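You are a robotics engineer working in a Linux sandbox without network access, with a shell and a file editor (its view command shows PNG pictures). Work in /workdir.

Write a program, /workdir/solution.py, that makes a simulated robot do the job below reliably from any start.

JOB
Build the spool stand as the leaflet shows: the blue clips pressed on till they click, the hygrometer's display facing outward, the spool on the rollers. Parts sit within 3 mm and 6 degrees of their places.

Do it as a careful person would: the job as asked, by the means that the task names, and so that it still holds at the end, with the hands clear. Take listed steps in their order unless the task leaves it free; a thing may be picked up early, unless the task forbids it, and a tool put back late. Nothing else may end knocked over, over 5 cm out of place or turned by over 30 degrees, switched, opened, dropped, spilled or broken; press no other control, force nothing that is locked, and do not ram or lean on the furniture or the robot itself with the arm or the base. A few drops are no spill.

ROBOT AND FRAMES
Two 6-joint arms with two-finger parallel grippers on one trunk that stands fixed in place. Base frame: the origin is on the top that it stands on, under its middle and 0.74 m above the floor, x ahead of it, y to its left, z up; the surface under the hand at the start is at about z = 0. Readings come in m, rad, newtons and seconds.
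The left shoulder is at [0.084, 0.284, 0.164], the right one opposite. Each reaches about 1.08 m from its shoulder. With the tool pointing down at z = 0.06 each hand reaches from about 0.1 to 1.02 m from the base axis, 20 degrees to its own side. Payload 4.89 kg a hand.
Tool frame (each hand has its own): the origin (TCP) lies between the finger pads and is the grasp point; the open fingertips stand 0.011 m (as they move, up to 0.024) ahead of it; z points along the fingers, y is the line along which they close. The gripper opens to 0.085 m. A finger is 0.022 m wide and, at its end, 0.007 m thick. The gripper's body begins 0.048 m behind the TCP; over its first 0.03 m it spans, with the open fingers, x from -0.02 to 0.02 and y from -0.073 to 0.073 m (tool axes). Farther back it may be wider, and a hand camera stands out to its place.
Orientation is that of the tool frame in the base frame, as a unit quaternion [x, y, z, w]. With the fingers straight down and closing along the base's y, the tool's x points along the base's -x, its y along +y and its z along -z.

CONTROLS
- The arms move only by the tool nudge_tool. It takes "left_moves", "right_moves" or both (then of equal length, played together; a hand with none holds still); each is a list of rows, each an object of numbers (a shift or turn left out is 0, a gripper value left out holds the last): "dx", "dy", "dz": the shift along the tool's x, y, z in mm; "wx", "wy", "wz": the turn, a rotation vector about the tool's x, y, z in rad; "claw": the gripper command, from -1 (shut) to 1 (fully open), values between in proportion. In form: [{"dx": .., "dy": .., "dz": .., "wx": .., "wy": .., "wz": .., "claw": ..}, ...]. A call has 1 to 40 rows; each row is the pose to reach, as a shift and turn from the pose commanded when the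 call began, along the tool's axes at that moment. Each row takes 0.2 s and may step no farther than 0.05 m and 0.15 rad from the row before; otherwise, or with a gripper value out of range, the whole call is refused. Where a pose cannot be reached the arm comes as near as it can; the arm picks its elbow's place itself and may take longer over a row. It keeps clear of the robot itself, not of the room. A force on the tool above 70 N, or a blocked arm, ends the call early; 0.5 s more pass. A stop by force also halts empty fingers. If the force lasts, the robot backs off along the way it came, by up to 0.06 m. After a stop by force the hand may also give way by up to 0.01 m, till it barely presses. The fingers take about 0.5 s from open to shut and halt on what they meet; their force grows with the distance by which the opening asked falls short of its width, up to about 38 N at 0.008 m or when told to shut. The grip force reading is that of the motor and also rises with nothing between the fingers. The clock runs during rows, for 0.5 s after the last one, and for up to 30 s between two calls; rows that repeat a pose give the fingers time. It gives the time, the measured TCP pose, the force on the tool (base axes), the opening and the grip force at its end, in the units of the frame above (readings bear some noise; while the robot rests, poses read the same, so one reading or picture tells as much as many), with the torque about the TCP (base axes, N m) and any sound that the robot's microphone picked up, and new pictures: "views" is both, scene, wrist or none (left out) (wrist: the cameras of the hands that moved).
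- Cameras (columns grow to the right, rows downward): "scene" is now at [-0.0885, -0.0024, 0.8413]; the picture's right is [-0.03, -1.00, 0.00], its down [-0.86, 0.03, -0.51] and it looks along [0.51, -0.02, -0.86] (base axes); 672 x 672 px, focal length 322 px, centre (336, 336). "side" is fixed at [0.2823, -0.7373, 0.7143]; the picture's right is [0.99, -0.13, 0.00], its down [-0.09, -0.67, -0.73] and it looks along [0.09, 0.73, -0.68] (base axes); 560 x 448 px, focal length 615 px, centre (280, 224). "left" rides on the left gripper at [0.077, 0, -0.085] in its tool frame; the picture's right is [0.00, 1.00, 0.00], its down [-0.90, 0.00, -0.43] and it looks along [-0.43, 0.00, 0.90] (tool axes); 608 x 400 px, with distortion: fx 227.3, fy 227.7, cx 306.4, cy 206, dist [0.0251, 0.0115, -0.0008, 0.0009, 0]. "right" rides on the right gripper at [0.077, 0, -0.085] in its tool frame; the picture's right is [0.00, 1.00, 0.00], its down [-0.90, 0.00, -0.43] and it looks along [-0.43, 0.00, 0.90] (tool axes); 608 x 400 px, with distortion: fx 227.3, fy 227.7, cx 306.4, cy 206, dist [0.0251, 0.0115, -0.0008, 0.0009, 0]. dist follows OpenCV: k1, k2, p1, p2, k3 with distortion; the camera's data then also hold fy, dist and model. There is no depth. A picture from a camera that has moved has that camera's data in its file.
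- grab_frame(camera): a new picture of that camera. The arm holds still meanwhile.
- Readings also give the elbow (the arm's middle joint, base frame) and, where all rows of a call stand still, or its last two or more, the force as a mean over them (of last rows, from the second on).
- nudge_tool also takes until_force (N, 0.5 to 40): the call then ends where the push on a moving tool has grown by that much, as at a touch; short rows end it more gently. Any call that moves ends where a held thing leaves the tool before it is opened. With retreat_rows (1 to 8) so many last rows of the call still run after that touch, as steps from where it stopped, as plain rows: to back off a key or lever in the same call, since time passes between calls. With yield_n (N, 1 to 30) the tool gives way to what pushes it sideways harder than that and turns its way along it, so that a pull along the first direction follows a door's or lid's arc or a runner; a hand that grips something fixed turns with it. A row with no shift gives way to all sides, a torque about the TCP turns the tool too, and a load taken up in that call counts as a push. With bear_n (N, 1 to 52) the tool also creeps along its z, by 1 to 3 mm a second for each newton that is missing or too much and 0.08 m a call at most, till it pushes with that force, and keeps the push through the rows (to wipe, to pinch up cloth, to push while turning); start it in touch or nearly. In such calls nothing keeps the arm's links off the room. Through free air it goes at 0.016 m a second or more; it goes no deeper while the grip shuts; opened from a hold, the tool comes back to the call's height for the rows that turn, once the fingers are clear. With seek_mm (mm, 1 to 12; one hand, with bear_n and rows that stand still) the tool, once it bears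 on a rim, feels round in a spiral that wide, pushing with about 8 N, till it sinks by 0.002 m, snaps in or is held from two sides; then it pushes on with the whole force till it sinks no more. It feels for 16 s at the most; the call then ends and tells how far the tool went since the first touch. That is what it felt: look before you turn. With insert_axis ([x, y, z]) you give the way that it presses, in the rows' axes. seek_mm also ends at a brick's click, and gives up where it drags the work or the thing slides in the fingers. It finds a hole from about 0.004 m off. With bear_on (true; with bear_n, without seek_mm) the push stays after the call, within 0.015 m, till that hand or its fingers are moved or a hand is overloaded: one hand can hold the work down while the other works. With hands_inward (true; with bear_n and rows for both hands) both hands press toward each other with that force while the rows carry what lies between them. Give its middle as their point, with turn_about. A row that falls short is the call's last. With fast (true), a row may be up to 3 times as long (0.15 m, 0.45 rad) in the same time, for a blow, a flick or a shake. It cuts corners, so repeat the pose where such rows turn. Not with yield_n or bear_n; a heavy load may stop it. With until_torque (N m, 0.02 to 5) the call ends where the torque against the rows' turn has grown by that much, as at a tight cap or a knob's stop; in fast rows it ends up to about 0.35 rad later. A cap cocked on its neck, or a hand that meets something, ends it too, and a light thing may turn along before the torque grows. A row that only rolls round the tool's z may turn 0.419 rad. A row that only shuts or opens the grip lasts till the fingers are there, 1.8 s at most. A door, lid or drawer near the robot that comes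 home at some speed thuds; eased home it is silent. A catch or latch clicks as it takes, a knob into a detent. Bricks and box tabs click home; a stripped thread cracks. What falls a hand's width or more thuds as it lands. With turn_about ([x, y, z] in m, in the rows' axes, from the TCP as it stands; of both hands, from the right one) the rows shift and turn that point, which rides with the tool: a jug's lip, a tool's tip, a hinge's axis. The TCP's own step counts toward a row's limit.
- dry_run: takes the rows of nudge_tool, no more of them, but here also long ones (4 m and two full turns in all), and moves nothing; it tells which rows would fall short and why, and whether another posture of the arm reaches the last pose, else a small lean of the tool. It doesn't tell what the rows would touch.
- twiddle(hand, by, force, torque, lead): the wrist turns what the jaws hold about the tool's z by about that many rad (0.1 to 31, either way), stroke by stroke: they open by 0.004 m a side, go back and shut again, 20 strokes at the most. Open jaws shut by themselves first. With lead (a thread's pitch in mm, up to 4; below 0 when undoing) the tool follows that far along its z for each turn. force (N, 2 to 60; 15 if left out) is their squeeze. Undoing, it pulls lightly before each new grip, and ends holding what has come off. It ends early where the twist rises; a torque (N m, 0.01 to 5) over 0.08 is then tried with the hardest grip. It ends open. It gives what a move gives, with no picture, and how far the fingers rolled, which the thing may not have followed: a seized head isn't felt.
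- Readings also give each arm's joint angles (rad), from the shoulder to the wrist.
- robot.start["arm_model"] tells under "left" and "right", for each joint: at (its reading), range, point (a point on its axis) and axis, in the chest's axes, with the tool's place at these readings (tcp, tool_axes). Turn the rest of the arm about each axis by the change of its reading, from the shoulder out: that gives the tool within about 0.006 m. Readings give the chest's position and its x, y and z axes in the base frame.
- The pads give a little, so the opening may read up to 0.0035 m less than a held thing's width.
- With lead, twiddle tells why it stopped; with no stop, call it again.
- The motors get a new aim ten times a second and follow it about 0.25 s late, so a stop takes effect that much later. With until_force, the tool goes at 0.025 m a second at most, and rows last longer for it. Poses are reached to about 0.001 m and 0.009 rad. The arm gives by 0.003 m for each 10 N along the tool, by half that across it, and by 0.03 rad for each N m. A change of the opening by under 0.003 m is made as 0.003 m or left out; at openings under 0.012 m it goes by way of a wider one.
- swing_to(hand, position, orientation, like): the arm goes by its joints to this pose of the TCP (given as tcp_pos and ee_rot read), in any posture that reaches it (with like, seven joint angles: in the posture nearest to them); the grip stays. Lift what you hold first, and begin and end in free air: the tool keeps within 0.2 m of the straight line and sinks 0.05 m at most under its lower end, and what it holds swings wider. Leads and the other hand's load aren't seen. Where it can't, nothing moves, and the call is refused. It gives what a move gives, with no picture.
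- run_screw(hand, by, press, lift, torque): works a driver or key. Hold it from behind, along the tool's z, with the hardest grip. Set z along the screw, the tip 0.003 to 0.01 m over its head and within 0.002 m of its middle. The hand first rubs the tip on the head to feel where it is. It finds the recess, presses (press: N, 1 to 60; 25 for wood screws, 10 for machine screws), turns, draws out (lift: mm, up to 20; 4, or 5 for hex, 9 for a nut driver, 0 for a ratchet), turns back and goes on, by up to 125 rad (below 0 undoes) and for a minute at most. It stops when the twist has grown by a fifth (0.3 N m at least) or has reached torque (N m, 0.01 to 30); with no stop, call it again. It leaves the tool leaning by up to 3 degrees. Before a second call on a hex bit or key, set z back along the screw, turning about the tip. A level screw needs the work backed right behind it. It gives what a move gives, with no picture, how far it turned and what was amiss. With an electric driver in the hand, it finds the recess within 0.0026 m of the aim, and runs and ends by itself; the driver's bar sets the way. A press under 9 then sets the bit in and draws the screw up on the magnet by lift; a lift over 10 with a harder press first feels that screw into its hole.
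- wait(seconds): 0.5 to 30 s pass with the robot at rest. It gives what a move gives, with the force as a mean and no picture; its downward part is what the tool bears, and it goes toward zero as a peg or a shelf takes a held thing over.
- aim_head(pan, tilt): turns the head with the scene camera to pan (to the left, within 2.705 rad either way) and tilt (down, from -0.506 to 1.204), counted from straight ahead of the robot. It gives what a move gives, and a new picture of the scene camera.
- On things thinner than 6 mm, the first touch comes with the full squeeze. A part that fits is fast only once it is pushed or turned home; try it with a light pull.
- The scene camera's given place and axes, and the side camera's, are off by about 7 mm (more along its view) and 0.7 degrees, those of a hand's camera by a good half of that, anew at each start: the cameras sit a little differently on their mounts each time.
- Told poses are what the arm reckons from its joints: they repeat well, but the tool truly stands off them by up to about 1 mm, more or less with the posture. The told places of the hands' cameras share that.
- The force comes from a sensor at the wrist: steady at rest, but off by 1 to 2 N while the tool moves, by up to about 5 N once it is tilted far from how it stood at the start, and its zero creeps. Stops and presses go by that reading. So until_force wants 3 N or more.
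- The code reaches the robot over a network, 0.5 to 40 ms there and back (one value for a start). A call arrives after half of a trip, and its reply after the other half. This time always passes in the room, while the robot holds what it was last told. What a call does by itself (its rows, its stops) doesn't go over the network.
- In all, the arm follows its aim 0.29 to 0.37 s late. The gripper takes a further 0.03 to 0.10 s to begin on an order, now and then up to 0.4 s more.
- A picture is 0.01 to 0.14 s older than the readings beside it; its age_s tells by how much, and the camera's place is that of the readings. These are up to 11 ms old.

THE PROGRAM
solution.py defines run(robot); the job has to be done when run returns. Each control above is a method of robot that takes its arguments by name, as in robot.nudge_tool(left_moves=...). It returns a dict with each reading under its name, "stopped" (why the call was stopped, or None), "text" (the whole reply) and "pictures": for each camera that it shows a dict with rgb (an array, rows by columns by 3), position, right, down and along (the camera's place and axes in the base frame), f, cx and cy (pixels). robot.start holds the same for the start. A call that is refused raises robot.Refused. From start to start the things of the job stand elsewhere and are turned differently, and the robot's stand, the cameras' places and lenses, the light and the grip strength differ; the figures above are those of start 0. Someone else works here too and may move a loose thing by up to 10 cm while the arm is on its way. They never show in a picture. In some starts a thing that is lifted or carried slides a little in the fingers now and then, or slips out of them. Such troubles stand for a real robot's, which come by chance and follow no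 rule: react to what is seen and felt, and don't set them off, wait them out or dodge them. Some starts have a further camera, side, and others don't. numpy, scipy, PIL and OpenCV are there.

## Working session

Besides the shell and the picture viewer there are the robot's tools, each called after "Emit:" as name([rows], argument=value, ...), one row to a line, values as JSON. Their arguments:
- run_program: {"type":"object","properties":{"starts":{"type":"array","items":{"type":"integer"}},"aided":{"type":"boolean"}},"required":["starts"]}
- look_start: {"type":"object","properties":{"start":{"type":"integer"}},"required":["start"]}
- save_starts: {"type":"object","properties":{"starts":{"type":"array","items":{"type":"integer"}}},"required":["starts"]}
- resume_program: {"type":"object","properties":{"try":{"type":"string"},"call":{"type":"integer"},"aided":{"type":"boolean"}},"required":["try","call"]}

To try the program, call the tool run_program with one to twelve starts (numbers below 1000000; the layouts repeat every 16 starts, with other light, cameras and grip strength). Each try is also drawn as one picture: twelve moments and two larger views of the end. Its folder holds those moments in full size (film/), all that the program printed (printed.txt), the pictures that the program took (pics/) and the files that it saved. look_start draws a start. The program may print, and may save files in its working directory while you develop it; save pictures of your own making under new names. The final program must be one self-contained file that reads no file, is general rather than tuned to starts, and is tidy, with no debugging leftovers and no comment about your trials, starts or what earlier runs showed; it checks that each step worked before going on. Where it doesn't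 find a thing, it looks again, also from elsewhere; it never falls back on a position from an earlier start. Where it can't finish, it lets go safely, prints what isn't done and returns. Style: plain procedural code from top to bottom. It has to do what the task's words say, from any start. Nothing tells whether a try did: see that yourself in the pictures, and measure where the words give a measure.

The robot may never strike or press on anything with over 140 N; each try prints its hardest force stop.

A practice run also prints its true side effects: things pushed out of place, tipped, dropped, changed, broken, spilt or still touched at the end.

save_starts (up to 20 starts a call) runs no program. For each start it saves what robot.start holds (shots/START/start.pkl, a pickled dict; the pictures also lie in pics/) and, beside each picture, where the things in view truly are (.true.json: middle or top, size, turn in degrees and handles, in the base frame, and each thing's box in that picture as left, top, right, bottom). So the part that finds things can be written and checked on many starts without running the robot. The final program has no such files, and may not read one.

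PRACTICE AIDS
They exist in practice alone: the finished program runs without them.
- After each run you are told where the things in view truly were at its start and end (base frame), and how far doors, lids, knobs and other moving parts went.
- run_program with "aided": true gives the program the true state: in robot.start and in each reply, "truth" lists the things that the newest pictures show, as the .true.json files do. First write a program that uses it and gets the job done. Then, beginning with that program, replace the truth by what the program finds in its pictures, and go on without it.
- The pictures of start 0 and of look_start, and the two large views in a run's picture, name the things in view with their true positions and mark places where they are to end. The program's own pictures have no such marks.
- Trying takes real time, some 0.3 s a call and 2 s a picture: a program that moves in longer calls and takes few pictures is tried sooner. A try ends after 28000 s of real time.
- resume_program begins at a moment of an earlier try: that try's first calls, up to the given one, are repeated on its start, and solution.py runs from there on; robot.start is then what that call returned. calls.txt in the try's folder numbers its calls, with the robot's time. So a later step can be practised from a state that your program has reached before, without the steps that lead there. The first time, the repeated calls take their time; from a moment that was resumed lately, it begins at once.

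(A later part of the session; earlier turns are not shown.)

```bash
cd /workdir && ls && wc -l src/*.py && cat src/p6_plan.py
```

```text
__pycache__
dev
mk.sh
pics
runs
shots
solution.py
src
src_020
src_023
src_026
src_028
src_030
src_034
start0
tt.py
   98 src/p0_head.py
  192 src/p1_shapes.py
  131 src/p2_arm.py
  234 src/p3_move.py
  395 src/p4_vision.py
  195 src/p5_look.py
  148 src/p6_plan.py
  331 src/p7_job.py
 1724 total
# ---------------------------------------------------------------- choosing grasps

HOVER, MOST_LEAN = 60, 62
LEAST_ROOM, AMPLE_ROOM = np.array([0.6, 0.7, 2]), np.array([4, 2, 16])


def grasps(kind):
    """The ways to hold a part, each with the tool's pose in the part's frame."""
    if ("grasps", kind) not in STATE:
        STATE["grasps", kind] = [
            {"tool": spin_about(point, axis, quarter + degrees) @ from_axes(point, side * axis, np.roll(axis, 1))
             @ pose((aside, 0, ahead - tip_depth(width))), "axis": axis, "point": point, "width": width,
             "opening": width + spare, "cost": cost + 2 * (7 - ahead) + abs(aside) + (14 - spare)}
            for (axis, width, point, cost), quarter, degrees, side, (ahead, aside), spare in itertools.product(
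                KINDS[kind]["grips"], (0, 90, 180, 270), (0, 10, 20, 30, 38, 45, 52, 60, 70, 80), (1, -1),
                ((7, 0), (4, 0), (1.5, 6), (1.5, -6), (1, 8.5), (1, -8.5), (-3.4, 0), (-4.4, 0)), (14, 8))]
    return STATE["grasps", kind]


def lean(T):
    return np.degrees(np.arccos(np.clip(-T[2, 2], -1, 1)))


def tightness(hand, idle, part, T, held, width, opening, slack=0):
    """What the lack of room costs where the hand takes or leaves a part at T; infinite if there is too little."""
    tool, around = T @ inv(held), others(part)
    least = room(hand, tool, finger_spheres(width), idle, around)
    for height in (0, 12, 30, HOVER):
        if np.any(least < LEAST_ROOM - slack):
            break
        least = np.minimum(least, room(hand, raised(tool, height), finger_spheres(opening), idle, around + [{**part, "pose": T}]))
    return np.inf if np.any(least < LEAST_ROOM - slack) else np.maximum(AMPLE_ROOM - least, 0) @ [2, 3, 1]


def handy(part, T, grasp):
    """A quick test of a grasp with the part at T: the tool does not lean too far, and the hand is clear of table and things."""
    tool = T @ grasp["tool"]
    if lean(tool) > MOST_LEAN:
        return False
    spheres = moved(tool, np.vstack([finger_spheres(grasp["width"]), HAND_SPHERES]))
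    return (spheres[:, 2] - spheres[:, 3]).min() > 0.7 and all(gap_to(one["kind"], one["pose"], spheres) > 0.6 for one in others(part))


def connected(hand, park, part, grasp, source, target):
    """Whether the hand has a clear way to the part at the source pose, and on with it to the target."""
    start, idle = parked(hand) if park else STATE["aim", hand], idle_joints(hand, park)
    first, second = raised(source @ grasp["tool"], HOVER), raised(target @ grasp["tool"], 35)
    loaded = grip_spheres(grasp["width"], part["kind"], inv(grasp["tool"]))
    obstacles = others(part) + [{**part, "pose": source}]
    return (next(clear_ways(hand, start, first, finger_spheres(grasp["opening"]), idle, obstacles), None) is not None
            and next(clear_ways(hand, first, second, loaded, idle, others(part)), None) is not None)


def repeating(part, hand, grasp, source):
    """What it costs that grasps like this one were tried before; infinite after two tries in this very place."""
    T = source @ grasp["tool"]
    alike = [U for used, tool, U in part["tried"] if used == hand and angle(tool, grasp["tool"]) < 45]
    return np.inf if sum(distance(T, U) < 25 and angle(T, U) < 25 for U in alike) > 1 else 10 * len(alike)


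def plan_move(part, source, targets):
    """The best hand and grasp that take a part from the source pose to one of the targets, or None."""
    options, targets = [], [raised(target, 1.2) for target in targets]
    for grasp in grasps(part["kind"]):
        fitting = [i for i, target in enumerate(targets) if max(lean(T @ grasp["tool"]) for T in (source, target)) < MOST_LEAN]
        for index in fitting if fitting and handy(part, source, grasp) else ():
            leans = np.array([lean(source @ grasp["tool"]), lean(targets[index] @ grasp["tool"])])
            for hand, park in itertools.product(HANDS, (0, 1)):
                waiting = distance(STATE["tool", hand], parked(hand)) < 10
                options.append((grasp["cost"] + leans @ leans / 100 + 8 * park + 3 * waiting, grasp, index, hand, park))
    best, blocked = {"cost": np.inf}, []
    for cost, grasp, index, hand, park in sorted(options, key=lambda option: option[0]):
        ends = [joints_for(hand, T @ grasp["tool"]) for T in (source, targets[index])] if cost < best["cost"] else [None]
        if any(q is None for q in ends) or blocked.count((hand, park)) > 5 or not handy(part, targets[index], grasp):
            continue
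        cost += abs(ends[0] - ends[1]).max() + repeating(part, hand, grasp, source)
        idle = idle_joints(hand, park)
        for T, opening in ((source, grasp["opening"]), (targets[index], grasp["width"] + 8)):
            if cost < best["cost"]:
                cost += tightness(hand, idle, part, T, inv(grasp["tool"]), grasp["width"], opening)
        if cost < best["cost"] and connected(hand, park, part, grasp, source, targets[index]):
            best = {"cost": cost, "grasp": grasp, "index": index, "hand": hand, "park": park}
        elif cost < best["cost"]:
            blocked.append((hand, park))
    return best if "hand" in best else None


def free_spots(part):
    """The three roomiest bare spots of the table in front of the robot, well apart."""
    spots = np.mgrid[180:521:20, -460:521:20, 10:11].reshape(3, -1).T
    gaps = np.min([box_gap(KINDS[other["kind"]], apply(inv(other["pose"]), spots)) for other in others(part)], axis=0)
    chosen = []
    for index in np.argsort(0.12 * np.linalg.norm((spots - [350, 0, 0]) * [2, 1, 0], axis=1) - np.minimum(gaps, 130)):
        if gaps[index] > KINDS[part["kind"]]["radius"] + 12 and all(np.linalg.norm(spots[index] - spot) > 120 for spot in chosen):
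            chosen.append(spots[index])
    return chosen[:3]


def plan_detour(part, targets):
    """A move to a resting pose from which the part can be seated; else one that turns it over, or at least gives it more room."""
    name, now, makeshifts = part["kind"], up_of(part["pose"]), []
    for spot, up in itertools.product(free_spots(part), KINDS[name]["ups"]):
        rests = [resting(name, up, yaw, spot) for yaw in range(0, 360, 45)]
        unturned, useful = up @ now == 1, up[2] != -1 and (name, up[2]) != ("clip", 1)
        while rests and (useful or unturned):
            plan = plan_move(part, part["pose"], rests)
            if plan is None:
                break
            rest = rests.pop(plan["index"])
            if plan_move(part, rest, targets):
                return plan, rest
            makeshifts.append((unturned, plan, rest))
    return min(makeshifts, key=lambda makeshift: makeshift[0])[1:] if makeshifts else (None, None)


def roomy(part, T):
    """Whether a hand has ample room for a fairly upright grasp of the part at T."""
    upright = (grasp for grasp in grasps(part["kind"]) if lean(T @ grasp["tool"]) < 35 and handy(part, T, grasp))
    return any(tightness(hand, idle_joints(hand), part, T, inv(grasp["tool"]), grasp["width"], grasp["opening"]) < 3
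               for grasp in upright for hand in HANDS)


def touches(part):
    """The hands and tool poses that have room to rest the shut fingertips on the part's top, the most upright first."""
    corners, tips = apply(part["pose"], KINDS[part["kind"]]["corners"]), finger_spheres(0)
    top = corners[corners[:, 2] > corners[:, 2].max() - 1].mean(0)
    slants = [np.eye(4)] + [spin(spin(Z, heading)[:3, 0], slant) for slant in (15, 30, 45) for heading in range(0, 360, 30)]
    for slant, yaw, hand in itertools.product(slants, range(0, 360, 15), HANDS):
        T = slant @ spin(Z, yaw) @ DOWN
        points = apply(T, tips[:, :3]) - tips[:, 3:] * Z
        T = pose(top - points[points[:, 2] < points[:, 2].min() + 1].mean(0)) @ T
        if all(np.all(room(hand, raised(T, height), tips, idle_joints(hand), others(part)) > [3, 1, 3]) for height in (0, 25)):
            yield hand, T


def plan_drags(part):
    """Ways to draw a part to a roomy place, each as the hand, the tool's pose on the part and the shift."""
    skin, choices = moved(part["pose"], skin_spheres(part["kind"])), list(itertools.islice(touches(part), 80))
    for length, heading in itertools.product((40, 80, 120), range(0, 360, 20)) if choices else ():
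        stages = [pose(way * spin(Z, heading)[:3, 0]) for way in np.linspace(0, length, length // 8)]
        gaps = [min(gap_to(other["kind"], other["pose"], moved(stage, skin)) for other in others(part)) for stage in stages]
        if min(gaps) > np.clip(gaps[0], -3, 3) - 0.3 and roomy(part, stages[-1] @ part["pose"]):
            for hand, T in choices:
                poses = [stage @ T for stage in stages] + [raised(stages[-1] @ T, 40)]
                if all(np.all(room(hand, U, finger_spheres(0), idle_joints(hand), others(part)) > [3, 1, 3]) for U in poses):
                    yield hand, T, stages[-1]
```

```bash
cd /workdir && cat src/p7_job.py
```

```text
# ---------------------------------------------------------------- handling parts

LONGEST_SLIDE, MOST_PECKS = 15, 40


def lower(hand, T, force, step=0.7):
    """Lets the hand sink towards T and a little past it, till it feels the force. Gives the height above T at the touch, or None."""
    top = STATE["aim", hand][2, 3] - T[2, 3]
    heights = np.linspace(top, -4, int(np.clip((top + 4) / step, 2, 38)))
    touched = send(hand, [raised(T, height) for height in [*heights[1:], -4, -4]], until_force=force)["stopped"]
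    return STATE["tool", hand][2, 3] - T[2, 3] if touched else None


def rise(hand, height):
    require(slide(hand, raised(STATE["aim", hand], height)), f"the {hand} hand cannot rise")


def refit(thing, views, freedom, least=0.35):
    """Corrects a thing's pose a little, provided that the last of the pictures bears it out."""
    T = refine(thing, thing["pose"], views, freedom, (3, 3, 2, 1.5, 1.5))
    require(agreement(thing, T, views[-1:]) > least, f"the {thing['kind']} is not where it was")
    set_pose(thing, T)


def pick(part, plan, views):
    """Takes the part as planned and lifts it."""
    hand, grasp, name = plan["hand"], plan["grasp"], part["kind"]
    part["tried"].append((hand, grasp["tool"], part["pose"] @ grasp["tool"]))
    if plan["park"]:
        take_turn(OTHER[hand])
    take_turn(hand, plan["park"])
    require(travel(hand, raised(part["pose"] @ grasp["tool"], HOVER), grasp["opening"]), f"there is no way to the {name}")
    views = [view for view in views if view["hand"] == hand] + [look(hand)]
    refit(part, views, (2, 2, 0.05 if floor_of(name, part["pose"]) < 0.5 else 0.7, 0.01, 0.01, 2))
    T = part["pose"] @ grasp["tool"]
    follow(hand, straight(STATE["aim", hand], raised(T, HOVER - 8)) + straight(raised(T, HOVER - 8), T, 4), until_force=5)
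    require(distance(STATE["tool", hand], T) < 2.5, f"the fingers met something on the way to the {name}")
    refit(part, views[-1:] + [look(hand)], (1, 1, 0.5, 0.01, 0.01, 2), 0.15)
    set_gap(hand, 0)
    if abs(STATE["gap", hand] + 0.5 - grasp["width"]) > 3:
        set_gap(hand, grasp["opening"])
        raise Trouble(f"the fingers did not close squarely on the {name}")
    held = inv(STATE["tool", hand]) @ part["pose"]
    held = aligned(held, grasp["axis"], Y * np.sign(held[1, :3] @ grasp["axis"]), grasp["point"])
    held = pose(-Y * apply(held, grasp["point"])) @ held
    STATE["load", hand] = {"part": part, "taken": held, "held": held, "width": grasp["width"], "park": plan["park"], "troubles": 0}
    STATE["clicked"] = False
    rise(hand, HOVER)


def refit_load(hand, view):
    """Finds how the part lies in the fingers now."""
    load, tool = STATE["load", hand], STATE["tool", hand]
    part, freedom = load["part"], (0.6, 0.4, 0.6, 0.2, 0.5, 0.2)
    fits = [refine(part, tool @ pose(aside * X) @ load["taken"], [view], freedom, (3, 3, 2, 1.5), tool[:3, :3])
            for aside in (0, -1.5, 1.5)]
    part["pose"] = max(fits, key=lambda T: agreement(part, T, [view], 3) + 0.08 * (T is fits[0]))
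    load["held"] = inv(tool) @ part["pose"]


def release(hand):
    load, STATE["load", hand] = STATE["load", hand], None
    set_gap(hand, load["width"] + 8)
    rise(hand, HOVER - 15)


def handiest(hand, targets):
    """Those of these poses that the hand can give the part that it holds, by their indices, the handiest first."""
    load, idle, costs = STATE["load", hand], STATE["joints", OTHER[hand]], []
    for target in targets:
        tool = target @ inv(load["held"])
        q = joints_for(hand, tool) if lean(tool) < MOST_LEAN + 10 else None
        costs.append(np.inf if q is None else lean(tool) / 5 + abs(q - STATE["joints", hand]).max() + tightness(
            hand, idle, load["part"], raised(target, 2.5), load["held"], load["width"], load["width"] + 8, 1.2))
    return [index for index in np.argsort(costs) if costs[index] < np.inf]


def line_up(hand, seat, entry):
    """Takes the held part over its seat and looks at both. Gives the part's pose at home."""
    load, base = STATE["load", hand], things("base")[0]
    name = load["part"]["kind"]
    require(travel(hand, raised(base["pose"] @ seat @ inv(load["held"]), entry + 25)), f"there is no way to the {name}'s place")
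    view = look(hand)
    refit_load(hand, view)
    refit(base, [view], (1, 1, 0.01, 0.01, 0.01, 0.5))
    require(handiest(hand, [base["pose"] @ seat]), f"the {name} cannot be seated as it is held")
    return base["pose"] @ seat


def peck(hand, target, entry, spare):
    """Lowers the held part lightly onto the target, from so much above the rim. Gives the height at which it touches."""
    T, now = target @ inv(STATE["load", hand]["held"]), STATE["aim", hand]
    clear, above = raised(now, max(0, T[2, 3] + entry + spare - now[2, 3])), raised(T, entry + spare)
    # The wrist sticks at very small turns, so it comes to its pose from a larger one.
    twist = [above @ spin(Z, np.copysign(1.5, rotvec(inv(above) @ now)[2]))] * 2
    follow(hand, straight(now, clear, 8) + straight(clear, above, 4) + twist + [above], until_force=6)
    height = lower(hand, T, 3.5)
    require(height is not None, "the part met nothing in its place")
    return (lower(hand, T, 10) or 0) if 2.5 < height < entry - 1.3 else height


def feel_slide(hand, home, entry):
    """Touches the rim beside the seat; the height tells how far the part has slid in the fingers. Notes and gives that."""
    load = STATE["load", hand]
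    name = load["part"]["kind"]
    slid = peck(hand, home @ pose(4 * (X if name == "clip" else Y)), entry, LONGEST_SLIDE) - entry
    if abs(slid) < 1.6:
        return 0
    require(name != "clip" and -3 < slid < LONGEST_SLIDE, f"the {name} has slid in the fingers")
    load["taken"] = load["held"] = pose(Z * slid / -STATE["tool", hand][2, 2]) @ load["taken"]
    return slid


def insert(hand, seats, entry):
    """Lowers the held part into its seat. Where it meets the rim instead, it tries the likeliest spot beside that."""
    load = STATE["load", hand]
    name, misses = load["part"]["kind"], 0
    take_turn(hand, load["park"])
    choices = handiest(hand, [things("base")[0]["pose"] @ seat for seat in seats])
    require(choices, f"the {name} cannot be seated as it is held")
    spots = np.mgrid[-35:36, -35:36, 0:1].transpose(1, 2, 3, 0)[:, :, 0] / 10
    for _ in range(MOST_PECKS):
        if not misses:
            home = line_up(hand, seats[choices[0]], entry)
            chances = (1 + np.sum((spots @ (inv(home) @ STATE["tool", hand])[:3, :3] / [1, 0.7, 1]) ** 2, 2)) ** -2
        aside = spots.reshape(-1, 3)[cv2.GaussianBlur(chances, (0, 0), 3).argmax()]
        height = peck(hand, home @ pose(aside) @ spin(Z, 0.3 * np.sin(misses)), entry, 3 if misses else LONGEST_SLIDE)
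        if height < 0.48 * entry:
            return release(hand)
        off = (spots - (inv(home) @ load["part"]["pose"])[:3, 3]) * [1, name != "clip", 0]
        chances *= 1 - 0.6 * np.exp(-np.sum(off ** 2, 2) / 0.18)
        doubt = not misses or not -3 < height - entry < 1.5
        misses = 0 if doubt and feel_slide(hand, home, entry) else misses + 1
    raise Trouble(f"the {name} does not go into its place")


def set_down(hand, rests):
    """Stands the held part on the table, in the handiest of these poses that it can get to. Tells whether there was one."""
    load = STATE["load", hand]
    for index in handiest(hand, rests)[:12]:
        T = rests[index] @ inv(load["held"])
        if travel(hand, raised(T, 30)):
            follow(hand, straight(STATE["aim", hand], raised(T, LONGEST_SLIDE + 3), 4), until_force=5)
            height = lower(hand, T, 3.5)
            require(height is None or height < LONGEST_SLIDE, f"something is in the way of the {load['part']['kind']}")
            release(hand)
            return True
    return False


def drag(part):
    """Draws a part out of a cramped place, the shut fingertips resting lightly on it. Tells whether there was a way."""
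    for hand, T, shift in itertools.islice(plan_drags(part), 12):
        take_turn(hand)
        if travel(hand, raised(T, 25), 0):
            height = lower(hand, T, 3.5)
            require(height is not None and height < 5, f"the fingertips did not come down on the {part['kind']}")
            T = raised(T, height - 1.5)
            follow(hand, [T] + straight(T, shift @ T, 4), until_force=12)
            set_pose(part, pose((STATE["tool", hand] - T)[:3, 3] * [1, 1, 0]) @ part["pose"])
            rise(hand, 40)
            return True
    return False


def press(clip, home):
    """Pushes a clip down with the shut fingertips, harder and harder, till it clicks."""
    place = apply(home, (0, 0, 12 + tip_depth(0)))
    choices = [(hand, pose(place) @ spin(Z, yaw) @ DOWN) for hand in HANDS for yaw in range(0, 360, 30)]
    choices = [(abs(joints_for(hand, T) - STATE["joints", hand]).max() + 0.01 * distance(STATE["tool", hand], T), hand, T)
               for hand, T in choices
               if np.all(room(hand, T, finger_spheres(0), idle_joints(hand), others(clip)) > [3, 3, 6])]
    for _, hand, T in sorted(choices, key=lambda choice: choice[0])[:6]:
        take_turn(hand)
        if travel(hand, raised(T, 25), 0):
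            break
    else:
        raise Trouble("no hand can press the clip")
    slide(hand, raised(T, 9))
    height = lower(hand, T, 4)
    require(height is not None and height < 4, "the clip does not sit in its notch")
    rest_force = STATE["force", hand][2]
    for depth in np.arange(3, 36, 2.5):
        if not STATE["clicked"] and STATE["force", hand][2] - rest_force < 52:
            send(hand, [raised(T, height - depth)] * 2, pressing=True)
    slide(hand, raised(T, 40))
    require(STATE["clicked"], "the clip did not click")


# ---------------------------------------------------------------- the job

def seated(part, home, views):
    """Whether the pictures show the part at home, a display facing outward."""
    name = part["kind"]
    require(views, f"no camera gets a view of the {name}")
    home = raised(home, 1 if name == "clip" else 0)
    T = refine(part, home, views, (1, 1, 3, 2, 2, 2))
    if KINDS[name].get("display"):
        if right_way_round(part, T, views) is not T or sum(panel_votes(part, T, view).sum() for view in views) < 10:
            return False
    return agreement(part, T, views) > GOOD_FIT and unlike(name, T, home) < 2.8


def fetch(name, seat):
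    """Picks up a part for this seat and gives it. One that cannot be seated from where it lies is first put elsewhere."""
    base = things("base")[0]
    for _ in range(5):
        for thing in THINGS:
            if thing["pose"] is None and thing["seat"] is None:
                inspect(thing)
        loose = [part for part in things(name) if part["seat"] is None]
        part = min(loose, key=lambda part: distance(part["pose"], base["pose"] @ seat))
        views = inspect(part)
        check_around(middle_of(name, part["pose"]), views)
        homes = [base["pose"] @ twin for twin in twins(name, seat)]
        if unlike(name, part["pose"], homes[0]) < 6 and seated(part, homes[0], views):
            return part
        plan = plan_move(part, part["pose"], homes)
        if plan:
            pick(part, plan, views)
            return part
        plan, rest = plan_detour(part, homes)
        if plan:
            pick(part, plan, views)
            require(set_down(plan["hand"], [rest]) or put_away(plan["hand"]), f"the {name} cannot be put down")
        else:
            require(drag(part), f"the {name} cannot be grasped where it lies")
    raise Trouble(f"the {name} cannot be turned the right way up")


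def do_step(name, seat, entry):
    base = things("base")[0]
    part = loads()[0] if loads() else fetch(name, seat)
    for hand in HANDS:
        if STATE["load", hand]:
            insert(hand, twins(name, seat), entry)
            home = base["pose"] @ seat
            views = close_views(name, home, 2) if KINDS[name].get("display") else [look(hand)]
            require(name == "clip" and STATE["clicked"] or seated(part, home, views), f"the {name} is not seen in its place")
    if name == "clip" and not STATE["clicked"]:
        press(part, base["pose"] @ seat)
    part["seat"], STATE["clicked"] = seat, False
    set_pose(base, base["pose"])


def open_steps():
    return [step for step in STEPS if not any(part["seat"] is step[1] for part in THINGS)]


def put_away(hand):
    """Stands the held part on a bare spot of the table. Tells whether it could."""
    part = STATE["load", hand]["part"]
    take_turn(hand)
    ways = itertools.product(free_spots(part), KINDS[part["kind"]]["ups"], range(0, 360, 45))
    return set_down(hand, [resting(part["kind"], up, yaw, spot) for spot, up, yaw in ways])


def recover():
    """After a trouble: lifts the hands clear, makes sure of the base, and puts down a part that gave trouble twice."""
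    for hand in HANDS:
        if room_now(hand, STATE["aim", hand], STATE["gap", hand])[:2].min() < 15:
            slide(hand, raised(STATE["aim", hand], 45))
    base = things("base")[0]
    if loads() or base["pose"] is None:
        inspect(base)
    for hand in HANDS:
        if STATE["load", hand]:
            STATE["load", hand]["troubles"] += 1
            if STATE["load", hand]["troubles"] > 1:
                put_away(hand)


def review():
    """Looks at the stand from all round, and opens the steps again whose parts are gone from their places."""
    base = things("base")[0]
    spots = [apply(base["pose"], (x, 0, 40)) for x in (-40, 40, -40, 40)]
    views = look_at(hand_for(base["pose"][:3, 3]), spots, 250)
    if not views or is_gone(base, views):
        inspect(base)
    else:
        for part in riders(base):
            if is_gone(part, views) and not seated(part, part["pose"], close_views(part["kind"], part["pose"], 3)):
                lose(part)
    return not open_steps()


def build():
    """Takes the open steps in their order, and after a trouble gets back to a known state and goes on."""
    upset = False
    for _ in range(len(STEPS) + MOST_TROUBLES):
        try:
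            if upset:
                recover()
            upset = False
            if open_steps():
                do_step(*open_steps()[0])
            elif review():
                return
        except Trouble as problem:
            print("Trying again:", problem)
            STATE["troubles"], upset = STATE.get("troubles", 0) + 1, True


def let_go(hand):
    """Puts down what the hand holds, on a bare spot if it can, else on whatever lies below it."""
    if STATE["load", hand] and not put_away(hand):
        part = STATE["load", hand]["part"]
        lower(hand, raised(STATE["aim", hand], -floor_of(part["kind"], part["pose"])), 4)
        release(hand)


def run(robot):
    STATE.clear()
    STATE["robot"] = robot
    read_arms(robot.start)
    for _ in range(3):
        try:
            THINGS.clear()
            survey()
        except Trouble as problem:
            print("Looking again:", problem)
        else:
            build()
            break
    for hand in sorted(HANDS, key=lambda hand: not STATE["load", hand]):
        try:
            let_go(hand)
            take_turn(OTHER[hand])
        except Trouble as problem:
            print("Cannot clear the hands:", problem)
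    print("Not done: " + ", ".join(name for name, _, _ in open_steps()) if open_steps() else "The spool stand is built.")
```

```bash
cd /workdir && cat src/p0_head.py src/p1_shapes.py src/p2_arm.py
```

```text
"""Builds the spool stand of the leaflet: frames, rollers, clips, pod, hygrometer, eye, spool.

Lengths are in mm. A pose is a 4 x 4 matrix in the robot's base frame. Each part's own frame
has z up and x along the stand base, as the part sits in the finished stand.
"""
import itertools

import cv2
import numpy as np
from scipy.spatial.transform import Rotation

HANDS = ("left", "right")
SIDE = {"left": 1, "right": -1}
OTHER = {"left": "right", "right": "left"}
POOR_FIT, GOOD_FIT, SURE_FIT = 0.25, 0.5, 0.7
MOST_TROUBLES = 20
X, Y, Z = np.eye(3)
STATE = {}
THINGS = []


class Trouble(Exception):
    """A step cannot go on as planned."""


def require(condition, problem):
    if not condition:
        raise Trouble(problem)


# ---------------------------------------------------------------- poses

def pose(place=(0, 0, 0), turn=(0, 0, 0)):
    T = np.eye(4)
    T[:3, :3] = cv2.Rodrigues(np.array(turn, float))[0]
    T[:3, 3] = place
    return T


def spin(axis, degrees):
    return pose(turn=np.radians(degrees) * np.asarray(axis))


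def spin_about(point, axis, degrees):
    return pose(point) @ spin(axis, degrees) @ pose(-np.asarray(point))


DOWN = spin(Y, 180)


def from_axes(place, y, z):
    T = pose(place)
    T[:3, :3] = np.column_stack([np.cross(y, z), y, z])
    return T


def inv(T):
    back = np.eye(4)
    back[:3, :3] = T[:3, :3].T
    back[:3, 3] = -T[:3, :3].T @ T[:3, 3]
    return back


def apply(T, points):
    return np.asarray(points) @ T[:3, :3].T + T[:3, 3]


def rotvec(T):
    return Rotation.from_matrix(T[:3, :3]).as_rotvec()


def raised(T, height):
    return pose(Z * height) @ T


def unit(v):
    return v / (np.linalg.norm(v, axis=-1, keepdims=True) + 1e-12)


def aligned(T, axis, direction, pivot=(0, 0, 0)):
    """Turns T about a point of its own, by the shortest way, till an axis of its own has this direction."""
    now, point = T[:3, :3] @ axis, apply(T, pivot)
    return pose(point, unit(np.cross(now, direction)) * np.arccos(np.clip(now @ direction, -1, 1))) @ pose(-point) @ T


def between(A, B, share):
    step = inv(A) @ B
    return A @ pose(step[:3, 3] * share, rotvec(step) * share)


def distance(A, B):
    return np.linalg.norm(A[:3, 3] - B[:3, 3])


def angle(A, B):
    return np.degrees(np.linalg.norm(rotvec(inv(A) @ B)))


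# ---------------------------------------------------------------- shapes

def prism(outline, y0, y1):
    """A convex piece: an outline in x and z, drawn out from y0 to y1."""
    ring = np.insert(np.array(outline, float), 1, 0, axis=1)
    sides = unit(np.cross(np.roll(ring, -1, axis=0) - ring, Y))
    sides *= np.sign(sides[0] @ (ring[0] - ring.mean(0)))
    planes = np.vstack([np.column_stack([sides, -np.sum(sides * ring, 1)]), [0, -1, 0, y0], [0, 1, 0, -y1]])
    corners = np.vstack([ring + y0 * Y, ring + y1 * Y])
    return {"corners": corners, "planes": planes, "low": corners.min(0), "high": corners.max(0)}


def block(length, width, z0, z1, x=0, y=0):
    x0, x1 = x - length / 2, x + length / 2
    return prism([(x0, z0), (x1, z0), (x1, z1), (x0, z1)], y - width / 2, y + width / 2)


def arc(radius, count, z=0, sweep=360):
    turns = np.radians(np.linspace(0, sweep, count, endpoint=sweep < 360))
    return list(zip(radius * np.cos(turns), z + radius * np.sin(turns)))


def depth_in(piece, points):
    """The points' signed distances from each face of a piece; all are negative inside it."""
    return points @ piece["planes"][:, :3].T + piece["planes"][:, 3]


def within(pieces, points):
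    return np.any([depth_in(piece, points).max(1) < 0 for piece in pieces], axis=0)


def edge_samples(a, b, first, second, step):
    """Rows of point, direction and the normals of the two faces that meet in the edge from a to b."""
    count = max(1, int(np.linalg.norm(b - a) / step))
    return [[a + (b - a) * (i + 0.5) / count, unit(b - a), first, second] for i in range(count)]


def outer_edges(pieces, step):
    rows = []
    for piece in pieces:
        near, far = np.split(piece["corners"], 2)
        sides = piece["planes"][:-2, :3]
        for i in range(len(near)):
            rows += edge_samples(near[i - 1], near[i], sides[i - 1], -Y, step)
            rows += edge_samples(far[i - 1], far[i], sides[i - 1], Y, step)
            rows += edge_samples(near[i], far[i], sides[i - 1], sides[i], step)
    rows = np.array(rows)
    point, _, first, second = rows.transpose(1, 0, 2)
    seam = within(pieces, point + 0.2 * first - 0.05 * second) | within(pieces, point + 0.2 * second - 0.05 * first)
    return rows[~seam]


def face_samples(pieces, low, high):
    """Rows of point and normal, spread over the outer faces."""
    points = np.random.default_rng(0).uniform(low, high, (500, 3))
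    rows = []
    for piece in pieces:
        depth = depth_in(piece, points)
        normal = piece["planes"][depth.argmax(1), :3]
        spots = points - normal * depth.max(1)[:, None]
        rows.append(np.stack([spots, normal], 1)[(depth.max(1) < 0) & ~within(pieces, spots + 0.2 * normal)])
    return np.vstack(rows)


def shape(pieces, colour=None, grain=2.5, panels=(), ups=(Z,), grips=(), **more):
    """Describes a kind of thing.

    grain is the step in which it is searched for. A panel (middle and two half sides) is a patch that stands
    out from its face: a lighter or darker shade, or a display. ups are its axes that may point up at rest.
    A grip is a closing axis, the width across it, the point that the pads should cover and a cost.
    """
    corners = np.vstack([piece["corners"] for piece in pieces])
    low, high = corners.min(0), corners.max(0)
    edges, faces, patches = [outer_edges(pieces, grain * 0.7)], face_samples(pieces, low, high), []
    for middle, u, v in np.array(panels, float):
        normal = unit(np.cross(u, v))
        loop = [middle + u + v, middle - u + v, middle - u - v, middle + u - v]
        edges += [edge_samples(loop[i - 1], loop[i], normal, normal, 2) for i in range(4) if more.get("sharp")]
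        patches += [[middle + a * u + b * v, normal] for a in np.linspace(-0.85, 0.85, 7) for b in np.linspace(-0.85, 0.85, 7)]
        if more.get("display"):
            faces = faces[np.any(abs(faces[:, 0] - middle) > abs(u + v) + 0.5, axis=1)]
    return dict(pieces=pieces, colour=colour, grain=grain, ups=ups, grips=grips, corners=corners, low=low, high=high,
                middle=(low + high) / 2, radius=np.linalg.norm(high - low) / 2, edges=np.vstack(edges),
                faces=faces, patches=np.array(patches), **more)


def frame_pieces():
    lobes = ([(58, 38.5), (58, 49), (53, 54), (47.2, 54), (47.2, 38.5)],
             [(47.2, 38.5), (47.2, 48), (44.2, 44.7), (44.2, 38.5)],
             [(32.8, 38.5), (32.8, 48), (35.8, 44.7), (35.8, 38.5)],
             [(16, 38.5), (27, 54), (32.8, 54), (32.8, 38.5)])
    return [block(116, 8, 0, 38.5)] + [prism([(s * x, z) for x, z in lobe], -4, 4) for lobe in lobes for s in (1, -1)]


def turned_pieces(count, *steps):
    """Discs along y, given as radius, start and end, with their mirror images."""
    spans = {(radius, *sorted((s * a, s * b))) for radius, a, b in steps for s in (1, -1)}
    return [prism(arc(radius, count), a, b) for radius, a, b in sorted(spans)]


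POCKETS = [(0, 34, 116.5, 8.5), (0, -34, 116.5, 8.5), (-96, 0, 28.5, 52.5), (91, -30, 48.5, 14.5), (96, 24, 12.5, 20.5)]
ALL_UPS = (Z, Y, X, -Z, -Y, -X)
KINDS = {
    "leaflet": shape([prism([(-96, 0), (96, 0), (39, 265)], -210, 210)], "white", 9, flat=True),
    "board": shape([block(204, 232, 0, 18)]),
    "eye rest": shape([block(50, 50, 0, 14)]),
    "spool rest": shape([block(112, 72, 0, 20)]),
    "base": shape([block(240.6, 96.6, 0, 15.4)], "grey", 5, flat=True, sharp=True, shade=-1,
                  panels=[((x, y, 15.4), (a / 2, 0, 0), (0, b / 2, 0)) for x, y, a, b in POCKETS],
                  hollows=[block(a, b, 6, 99, x, y) for x, y, a, b in POCKETS]),
    "frame": shape(frame_pieces(), "orange", ups=ALL_UPS, stands=6, grips=[(Y, 8, (0, 0, 27), 0), (Z, 38.5, (0, 0, 19.25), 20)]),
    "roller": shape(turned_pieces(24, (10.25, -25, 25), (12, 25, 29), (3.6, 29, 37.4)), "white", round=True, stands=14,
                    grips=[(X, 20.5, (0, 0, 0), 0)]),
    "clip": shape([block(21.8, 11.5, 0, 11.8), block(13.8, 7, -6.6, 0)], "blue", 1.5, ups=(Y, Z, X, -Z, -Y, -X),
                  grips=[(X, 22, (0, 0, 6), 0), (Y, 11.5, (0, 0, 6), 3), (Z, 18.5, (0, 0, 2.6), 8)]),
    "pod": shape([block(28, 52, 0, 44)], "green", 3, ups=ALL_UPS, shade=1,
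                 panels=[((s * 14, 0, 26.5), (0, s * 22, 0), (0, 0, 13.5)) for s in (1, -1)]
                 + [((0, s * 26, 26.5), (-s * 9.5, 0, 0), (0, 0, 13.5)) for s in (1, -1)],
                 grips=[(X, 28, (0, 0, 28), 0), (Y, 52, (0, 0, 28), 3), (Z, 44, (0, 0, 22), 3)]),
    "hygrometer": shape([block(48, 14, 0, 38)], "black", ups=ALL_UPS, sharp=True, display=True,
                        panels=[((0, -7, 23.7), (19.6, 0, 0), (0, 0, 10.3))],
                        grips=[(Y, 14, (0, 0, 26), 0), (X, 48, (0, 0, 26), 3), (Z, 38, (0, 0, 19), 3)]),
    "eye": shape([prism([(-10, 0), (10, 0)] + arc(10, 11, 58, 180), -6, 6)], "yellow", ups=(Z, Y, X, -Y, -X), stands=6,
                 grips=[(X, 20, (0, 0, 44), 0), (Y, 12, (0, 0, 44), 6)]),
    "spool": shape(turned_pieces(40, (58, -19, 19), (70, 19, 22)), "spool", 6, round=True, stands=14,
                   grips=[(Y, 44, (0, 0, 48), 0)]),
}

# The leaflet's steps: a kind of part, its place on the base, and how far above that place it meets the rim if it misses.
STEPS = ([("frame", pose((0, y, 6)), 10) for y in (34, -34)]
         + [("roller", pose((x, 0, 48)), 22) for x in (40, -40)]
         + [("clip", pose((x, y, 60)), 6.6) for y in (34, -34) for x in (40, -40)]
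         + [("pod", pose((-96, 0, 6)), 10), ("hygrometer", pose((91, -30, 6)), 10),
            ("eye", pose((96, 24, 6)) @ spin(Z, 90), 10), ("spool", pose((0, 0, 116.8)), 28)])


def middle_of(kind, T):
    return apply(T, KINDS[kind]["middle"])


def floor_of(kind, T):
    return apply(T, KINDS[kind]["corners"])[:, 2].min()


def up_of(T):
    return max(ALL_UPS, key=lambda axis: T[2, :3] @ axis)


def resting(kind, up, yaw, spot, floor=0):
    T = spin(Z, yaw) @ (DOWN if up[2] < 0 else aligned(np.eye(4), up, Z))
    return pose((*(spot[:2] - middle_of(kind, T)[:2]), floor - floor_of(kind, T))) @ T


def twins(kind, T):
    """The poses in which the part is the same as at T."""
    return [T] if kind == "hygrometer" else [T, T @ spin(Z, 180)]


def top_up(kind, T):
    """Rolls a round part's frame about its axis till its z is highest."""
    return T @ pose(turn=np.arctan2(T[2, 0], T[2, 2]) * Y) if KINDS[kind].get("round") else T


def add_thing(kind, T=None):
    THINGS.append({"kind": kind, "pose": T, "seat": None, "tried": [], "fell": False})
    return THINGS[-1]


def things(kind):
    return [thing for thing in THINGS if thing["kind"] == kind]


def others(*skip):
    """The things whose places are known, but for those given."""
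    return [thing for thing in THINGS if thing["pose"] is not None and not any(thing is one for one in skip)]


def loads():
    return [STATE["load", hand]["part"] for hand in HANDS if STATE["load", hand]]


def riders(thing):
    """The parts that are seated on a thing."""
    return [part for part in THINGS if thing["kind"] == "base" and part["seat"] is not None]


def set_pose(thing, T):
    thing["pose"] = T
    for part in riders(thing):
        part["pose"] = None if T is None else T @ part["seat"]


# ---------------------------------------------------------------- arms

UPPER_ARM, FOREARM, SHOULDER_OFFSET, WRIST_OFFSET, WRIST_LINK, TOOL_LENGTH = 425, 392, 138, 134, 100, 242
CAMERA_PLACE = np.array([77.0, 0.0, -85.0])
CAMERA_AXIS = unit(np.array([-0.43, 0.0, 0.903]))


def read_arms(start):
    """Takes each arm's foot and joint ranges from the start's arm model."""
    for hand in HANDS:
        model = start["arm_model"][hand]
        foot = np.array(start["chest position"]) + np.array(model["point"][0]) @ np.array(start["chest axes"])
        STATE["foot", hand] = 1000 * foot
        STATE["range", hand] = np.delete(np.array(model["range"]), 2, axis=0) + [0.08, -0.08]
        STATE["mount", hand], STATE["offset", hand] = np.eye(4), np.zeros(3)
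        STATE["load", hand], STATE["trail", hand] = None, []
    note(start)
    for hand in HANDS:
        STATE["aim", hand] = STATE["tool", hand]


def note(reply):
    """Keeps the readings of a reply."""
    STATE["clicked"] = STATE.get("clicked") or "snap" in str(reply.get("heard"))
    for hand in HANDS:
        place = 1000 * np.array(reply[hand + "_tcp_pos"]) + STATE["offset", hand]
        STATE["tool", hand] = pose(place, Rotation.from_quat(reply[hand + "_ee_rot"]).as_rotvec())
        STATE["gap", hand] = 1000 * reply[hand + "_finger_gap"]
        STATE["force", hand] = np.array(reply[hand + "_force"])
        STATE["joints", hand] = np.delete(reply[hand + "_joint angles"], 2)
        if STATE["load", hand]:
            STATE["load", hand]["part"]["pose"] = STATE["tool", hand] @ STATE["load", hand]["held"]


def joints_for(hand, T):
    """The six joint angles that put the tool at T with the elbow up, or None."""
    s = SIDE[hand]
    wrist = T[:3, 3] - TOOL_LENGTH * T[:3, 2] - STATE["foot", hand]
    radius = np.hypot(wrist[0], wrist[1])
    if radius < WRIST_OFFSET + 15:
        return None
    heading = np.arctan2(wrist[1], wrist[0]) + s * np.arcsin(WRIST_OFFSET / radius)
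    R = pose(turn=-heading * Z)[:3, :3] @ T[:3, :3]
    roll = np.arccos(np.clip(-s * R[1, 2], -1, 1))
    pitch = np.arctan2(-R[0, 2], -R[2, 2])
    ahead = np.sqrt(radius ** 2 - WRIST_OFFSET ** 2) - WRIST_LINK * np.cos(pitch)
    up = wrist[2] + WRIST_LINK * np.sin(pitch)
    bend = (ahead ** 2 + up ** 2 - UPPER_ARM ** 2 - FOREARM ** 2) / (2 * UPPER_ARM * FOREARM)
    if abs(bend) > 0.96 or np.sin(roll) < 0.3:
        return None
    elbow = np.arccos(bend)
    shoulder = np.arctan2(ahead, up) - np.arctan2(FOREARM * np.sin(elbow), UPPER_ARM + FOREARM * np.cos(elbow))
    tool_x = (pose(turn=pitch * Y) @ pose(turn=s * roll * X))[:3, :3].T @ R[:, 0]
    q = np.array([-s * heading, shoulder, elbow, shoulder + elbow - pitch, roll, np.arctan2(tool_x[2], -tool_x[0])])
    limits = STATE["range", hand]
    return q if np.all((q > limits[:, 0]) & (q < limits[:, 1])) else None


def links(hand, q):
    """The frames of shoulder, upper arm, forearm, wrist and tool at joint angles q."""
    s = SIDE[hand]
    shoulder = pose(STATE["foot", hand], -s * q[0] * Z)
    upper = shoulder @ pose(turn=q[1] * Y)
    fore = upper @ pose(UPPER_ARM * Z, q[2] * Y)
    wrist = fore @ pose(FOREARM * Z, -q[3] * Y)
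    flange = wrist @ pose((WRIST_LINK, -s * WRIST_OFFSET, 0), s * q[4] * X) @ pose(turn=q[5] * Y)
    return shoulder, upper, fore, wrist, flange @ from_axes(-s * TOOL_LENGTH * Y, -s * Z, -s * Y)


def tool_at(hand, q):
    return links(hand, q)[-1]


def beads(a, b, radius):
    """Spheres (x, y, z, radius) that fill the capsule from a to b."""
    a, b = np.array(a, float), np.array(b, float)
    share = np.linspace(0, 1, 2 + int(np.linalg.norm(b - a) / (0.6 * radius)))[:, None]
    return np.column_stack([a + share * (b - a), np.full(len(share), radius)])


def moved(T, spheres):
    return np.column_stack([apply(T, spheres[:, :3]), spheres[:, 3]])


def link_spheres(s):
    side = -s * Y
    return (np.vstack([beads(-164 * Z, -90 * Z, 72), beads(-90 * Z, 10 * Z, 62), beads(0 * Z, 155 * side, 62)]),
            np.vstack([beads(SHOULDER_OFFSET * side, SHOULDER_OFFSET * side + UPPER_ARM * Z, 54),
                       beads(UPPER_ARM * Z, 150 * side + UPPER_ARM * Z, 62)]),
            np.vstack([beads(7 * side, 7 * side + FOREARM * Z, 44), beads(FOREARM * Z - 15 * side, FOREARM * Z + 90 * side, 42)]),
            beads(WRIST_OFFSET * side - 30 * X, WRIST_OFFSET * side + 70 * X, 42),
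            beads(-(TOOL_LENGTH + 25) * Z, -150 * Z, 42))


LINK_SPHERES = {hand: link_spheres(SIDE[hand]) for hand in HANDS}
HAND_SPHERES = np.vstack([beads(-150 * Z, -105 * Z, 40), beads((-18, -25, -82), (-18, 25, -82), 18),
                          beads((18, -25, -82), (18, 25, -82), 18), beads((0, -20, -69), (0, 20, -69), 21),
                          beads((82, -6, -95), (82, 6, -95), 27), beads((40, 0, -125), (75, 0, -110), 22),
                          beads((-30, -14, -98), (-30, 14, -98), 24), beads((-28, -14, -122), (-28, 14, -122), 26)])
POLE = np.vstack([beads((-25, 0, 0), (-25, 0, 30), 55), beads((-25, 0, 60), (-190, 0, 850), 25)])


def tip_depth(gap):
    """How far the fingertips stand ahead of the TCP at this opening."""
    return np.sqrt(57 ** 2 - (gap / 2 - 5.3) ** 2) - 32.3


def finger_spheres(gap):
    key = "fingers", round(gap)
    if key not in STATE:
        tip, half = tip_depth(gap), gap / 2
        pad = list(itertools.product(np.linspace(-10.7, 10.7, 7), (0.3, 3.5, 6.7), (-0.3, -3, -6, -10, -15, -21, -28, -37), [0.3]))
        one = np.vstack([pad, beads((0, 7, -11), (0, 9, -36), 5), beads((-6, 12, -44), (6, 12, -44), 9),
                         beads((-11, 28, -48), (11, 28, -48), 9)]) + [0, half, tip, 0]
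        for x in (-10, 10):
            one = np.vstack([one, beads((x, half + 28, tip - 50), (x, 55, -80), 10), beads((x, half + 11, tip - 48), (x, 16, -75), 9)])
        STATE[key] = np.vstack([one, one * [1, -1, 1, 1]])
    return STATE[key]


def arm_spheres(hand, q):
    """One array of spheres for each link, from the foot to the gripper's body and camera."""
    frames = links(hand, q)
    return [moved(T, spheres) for T, spheres in zip(frames, LINK_SPHERES[hand])] + [moved(frames[-1], HAND_SPHERES)]


def sphere_gap(a, b):
    square = (a[:, :3] ** 2).sum(1)[:, None] + (b[:, :3] ** 2).sum(1) - 2 * a[:, :3] @ b[:, :3].T
    return (np.sqrt(np.maximum(square, 0)) - a[:, 3:] - b[:, 3]).min()
```

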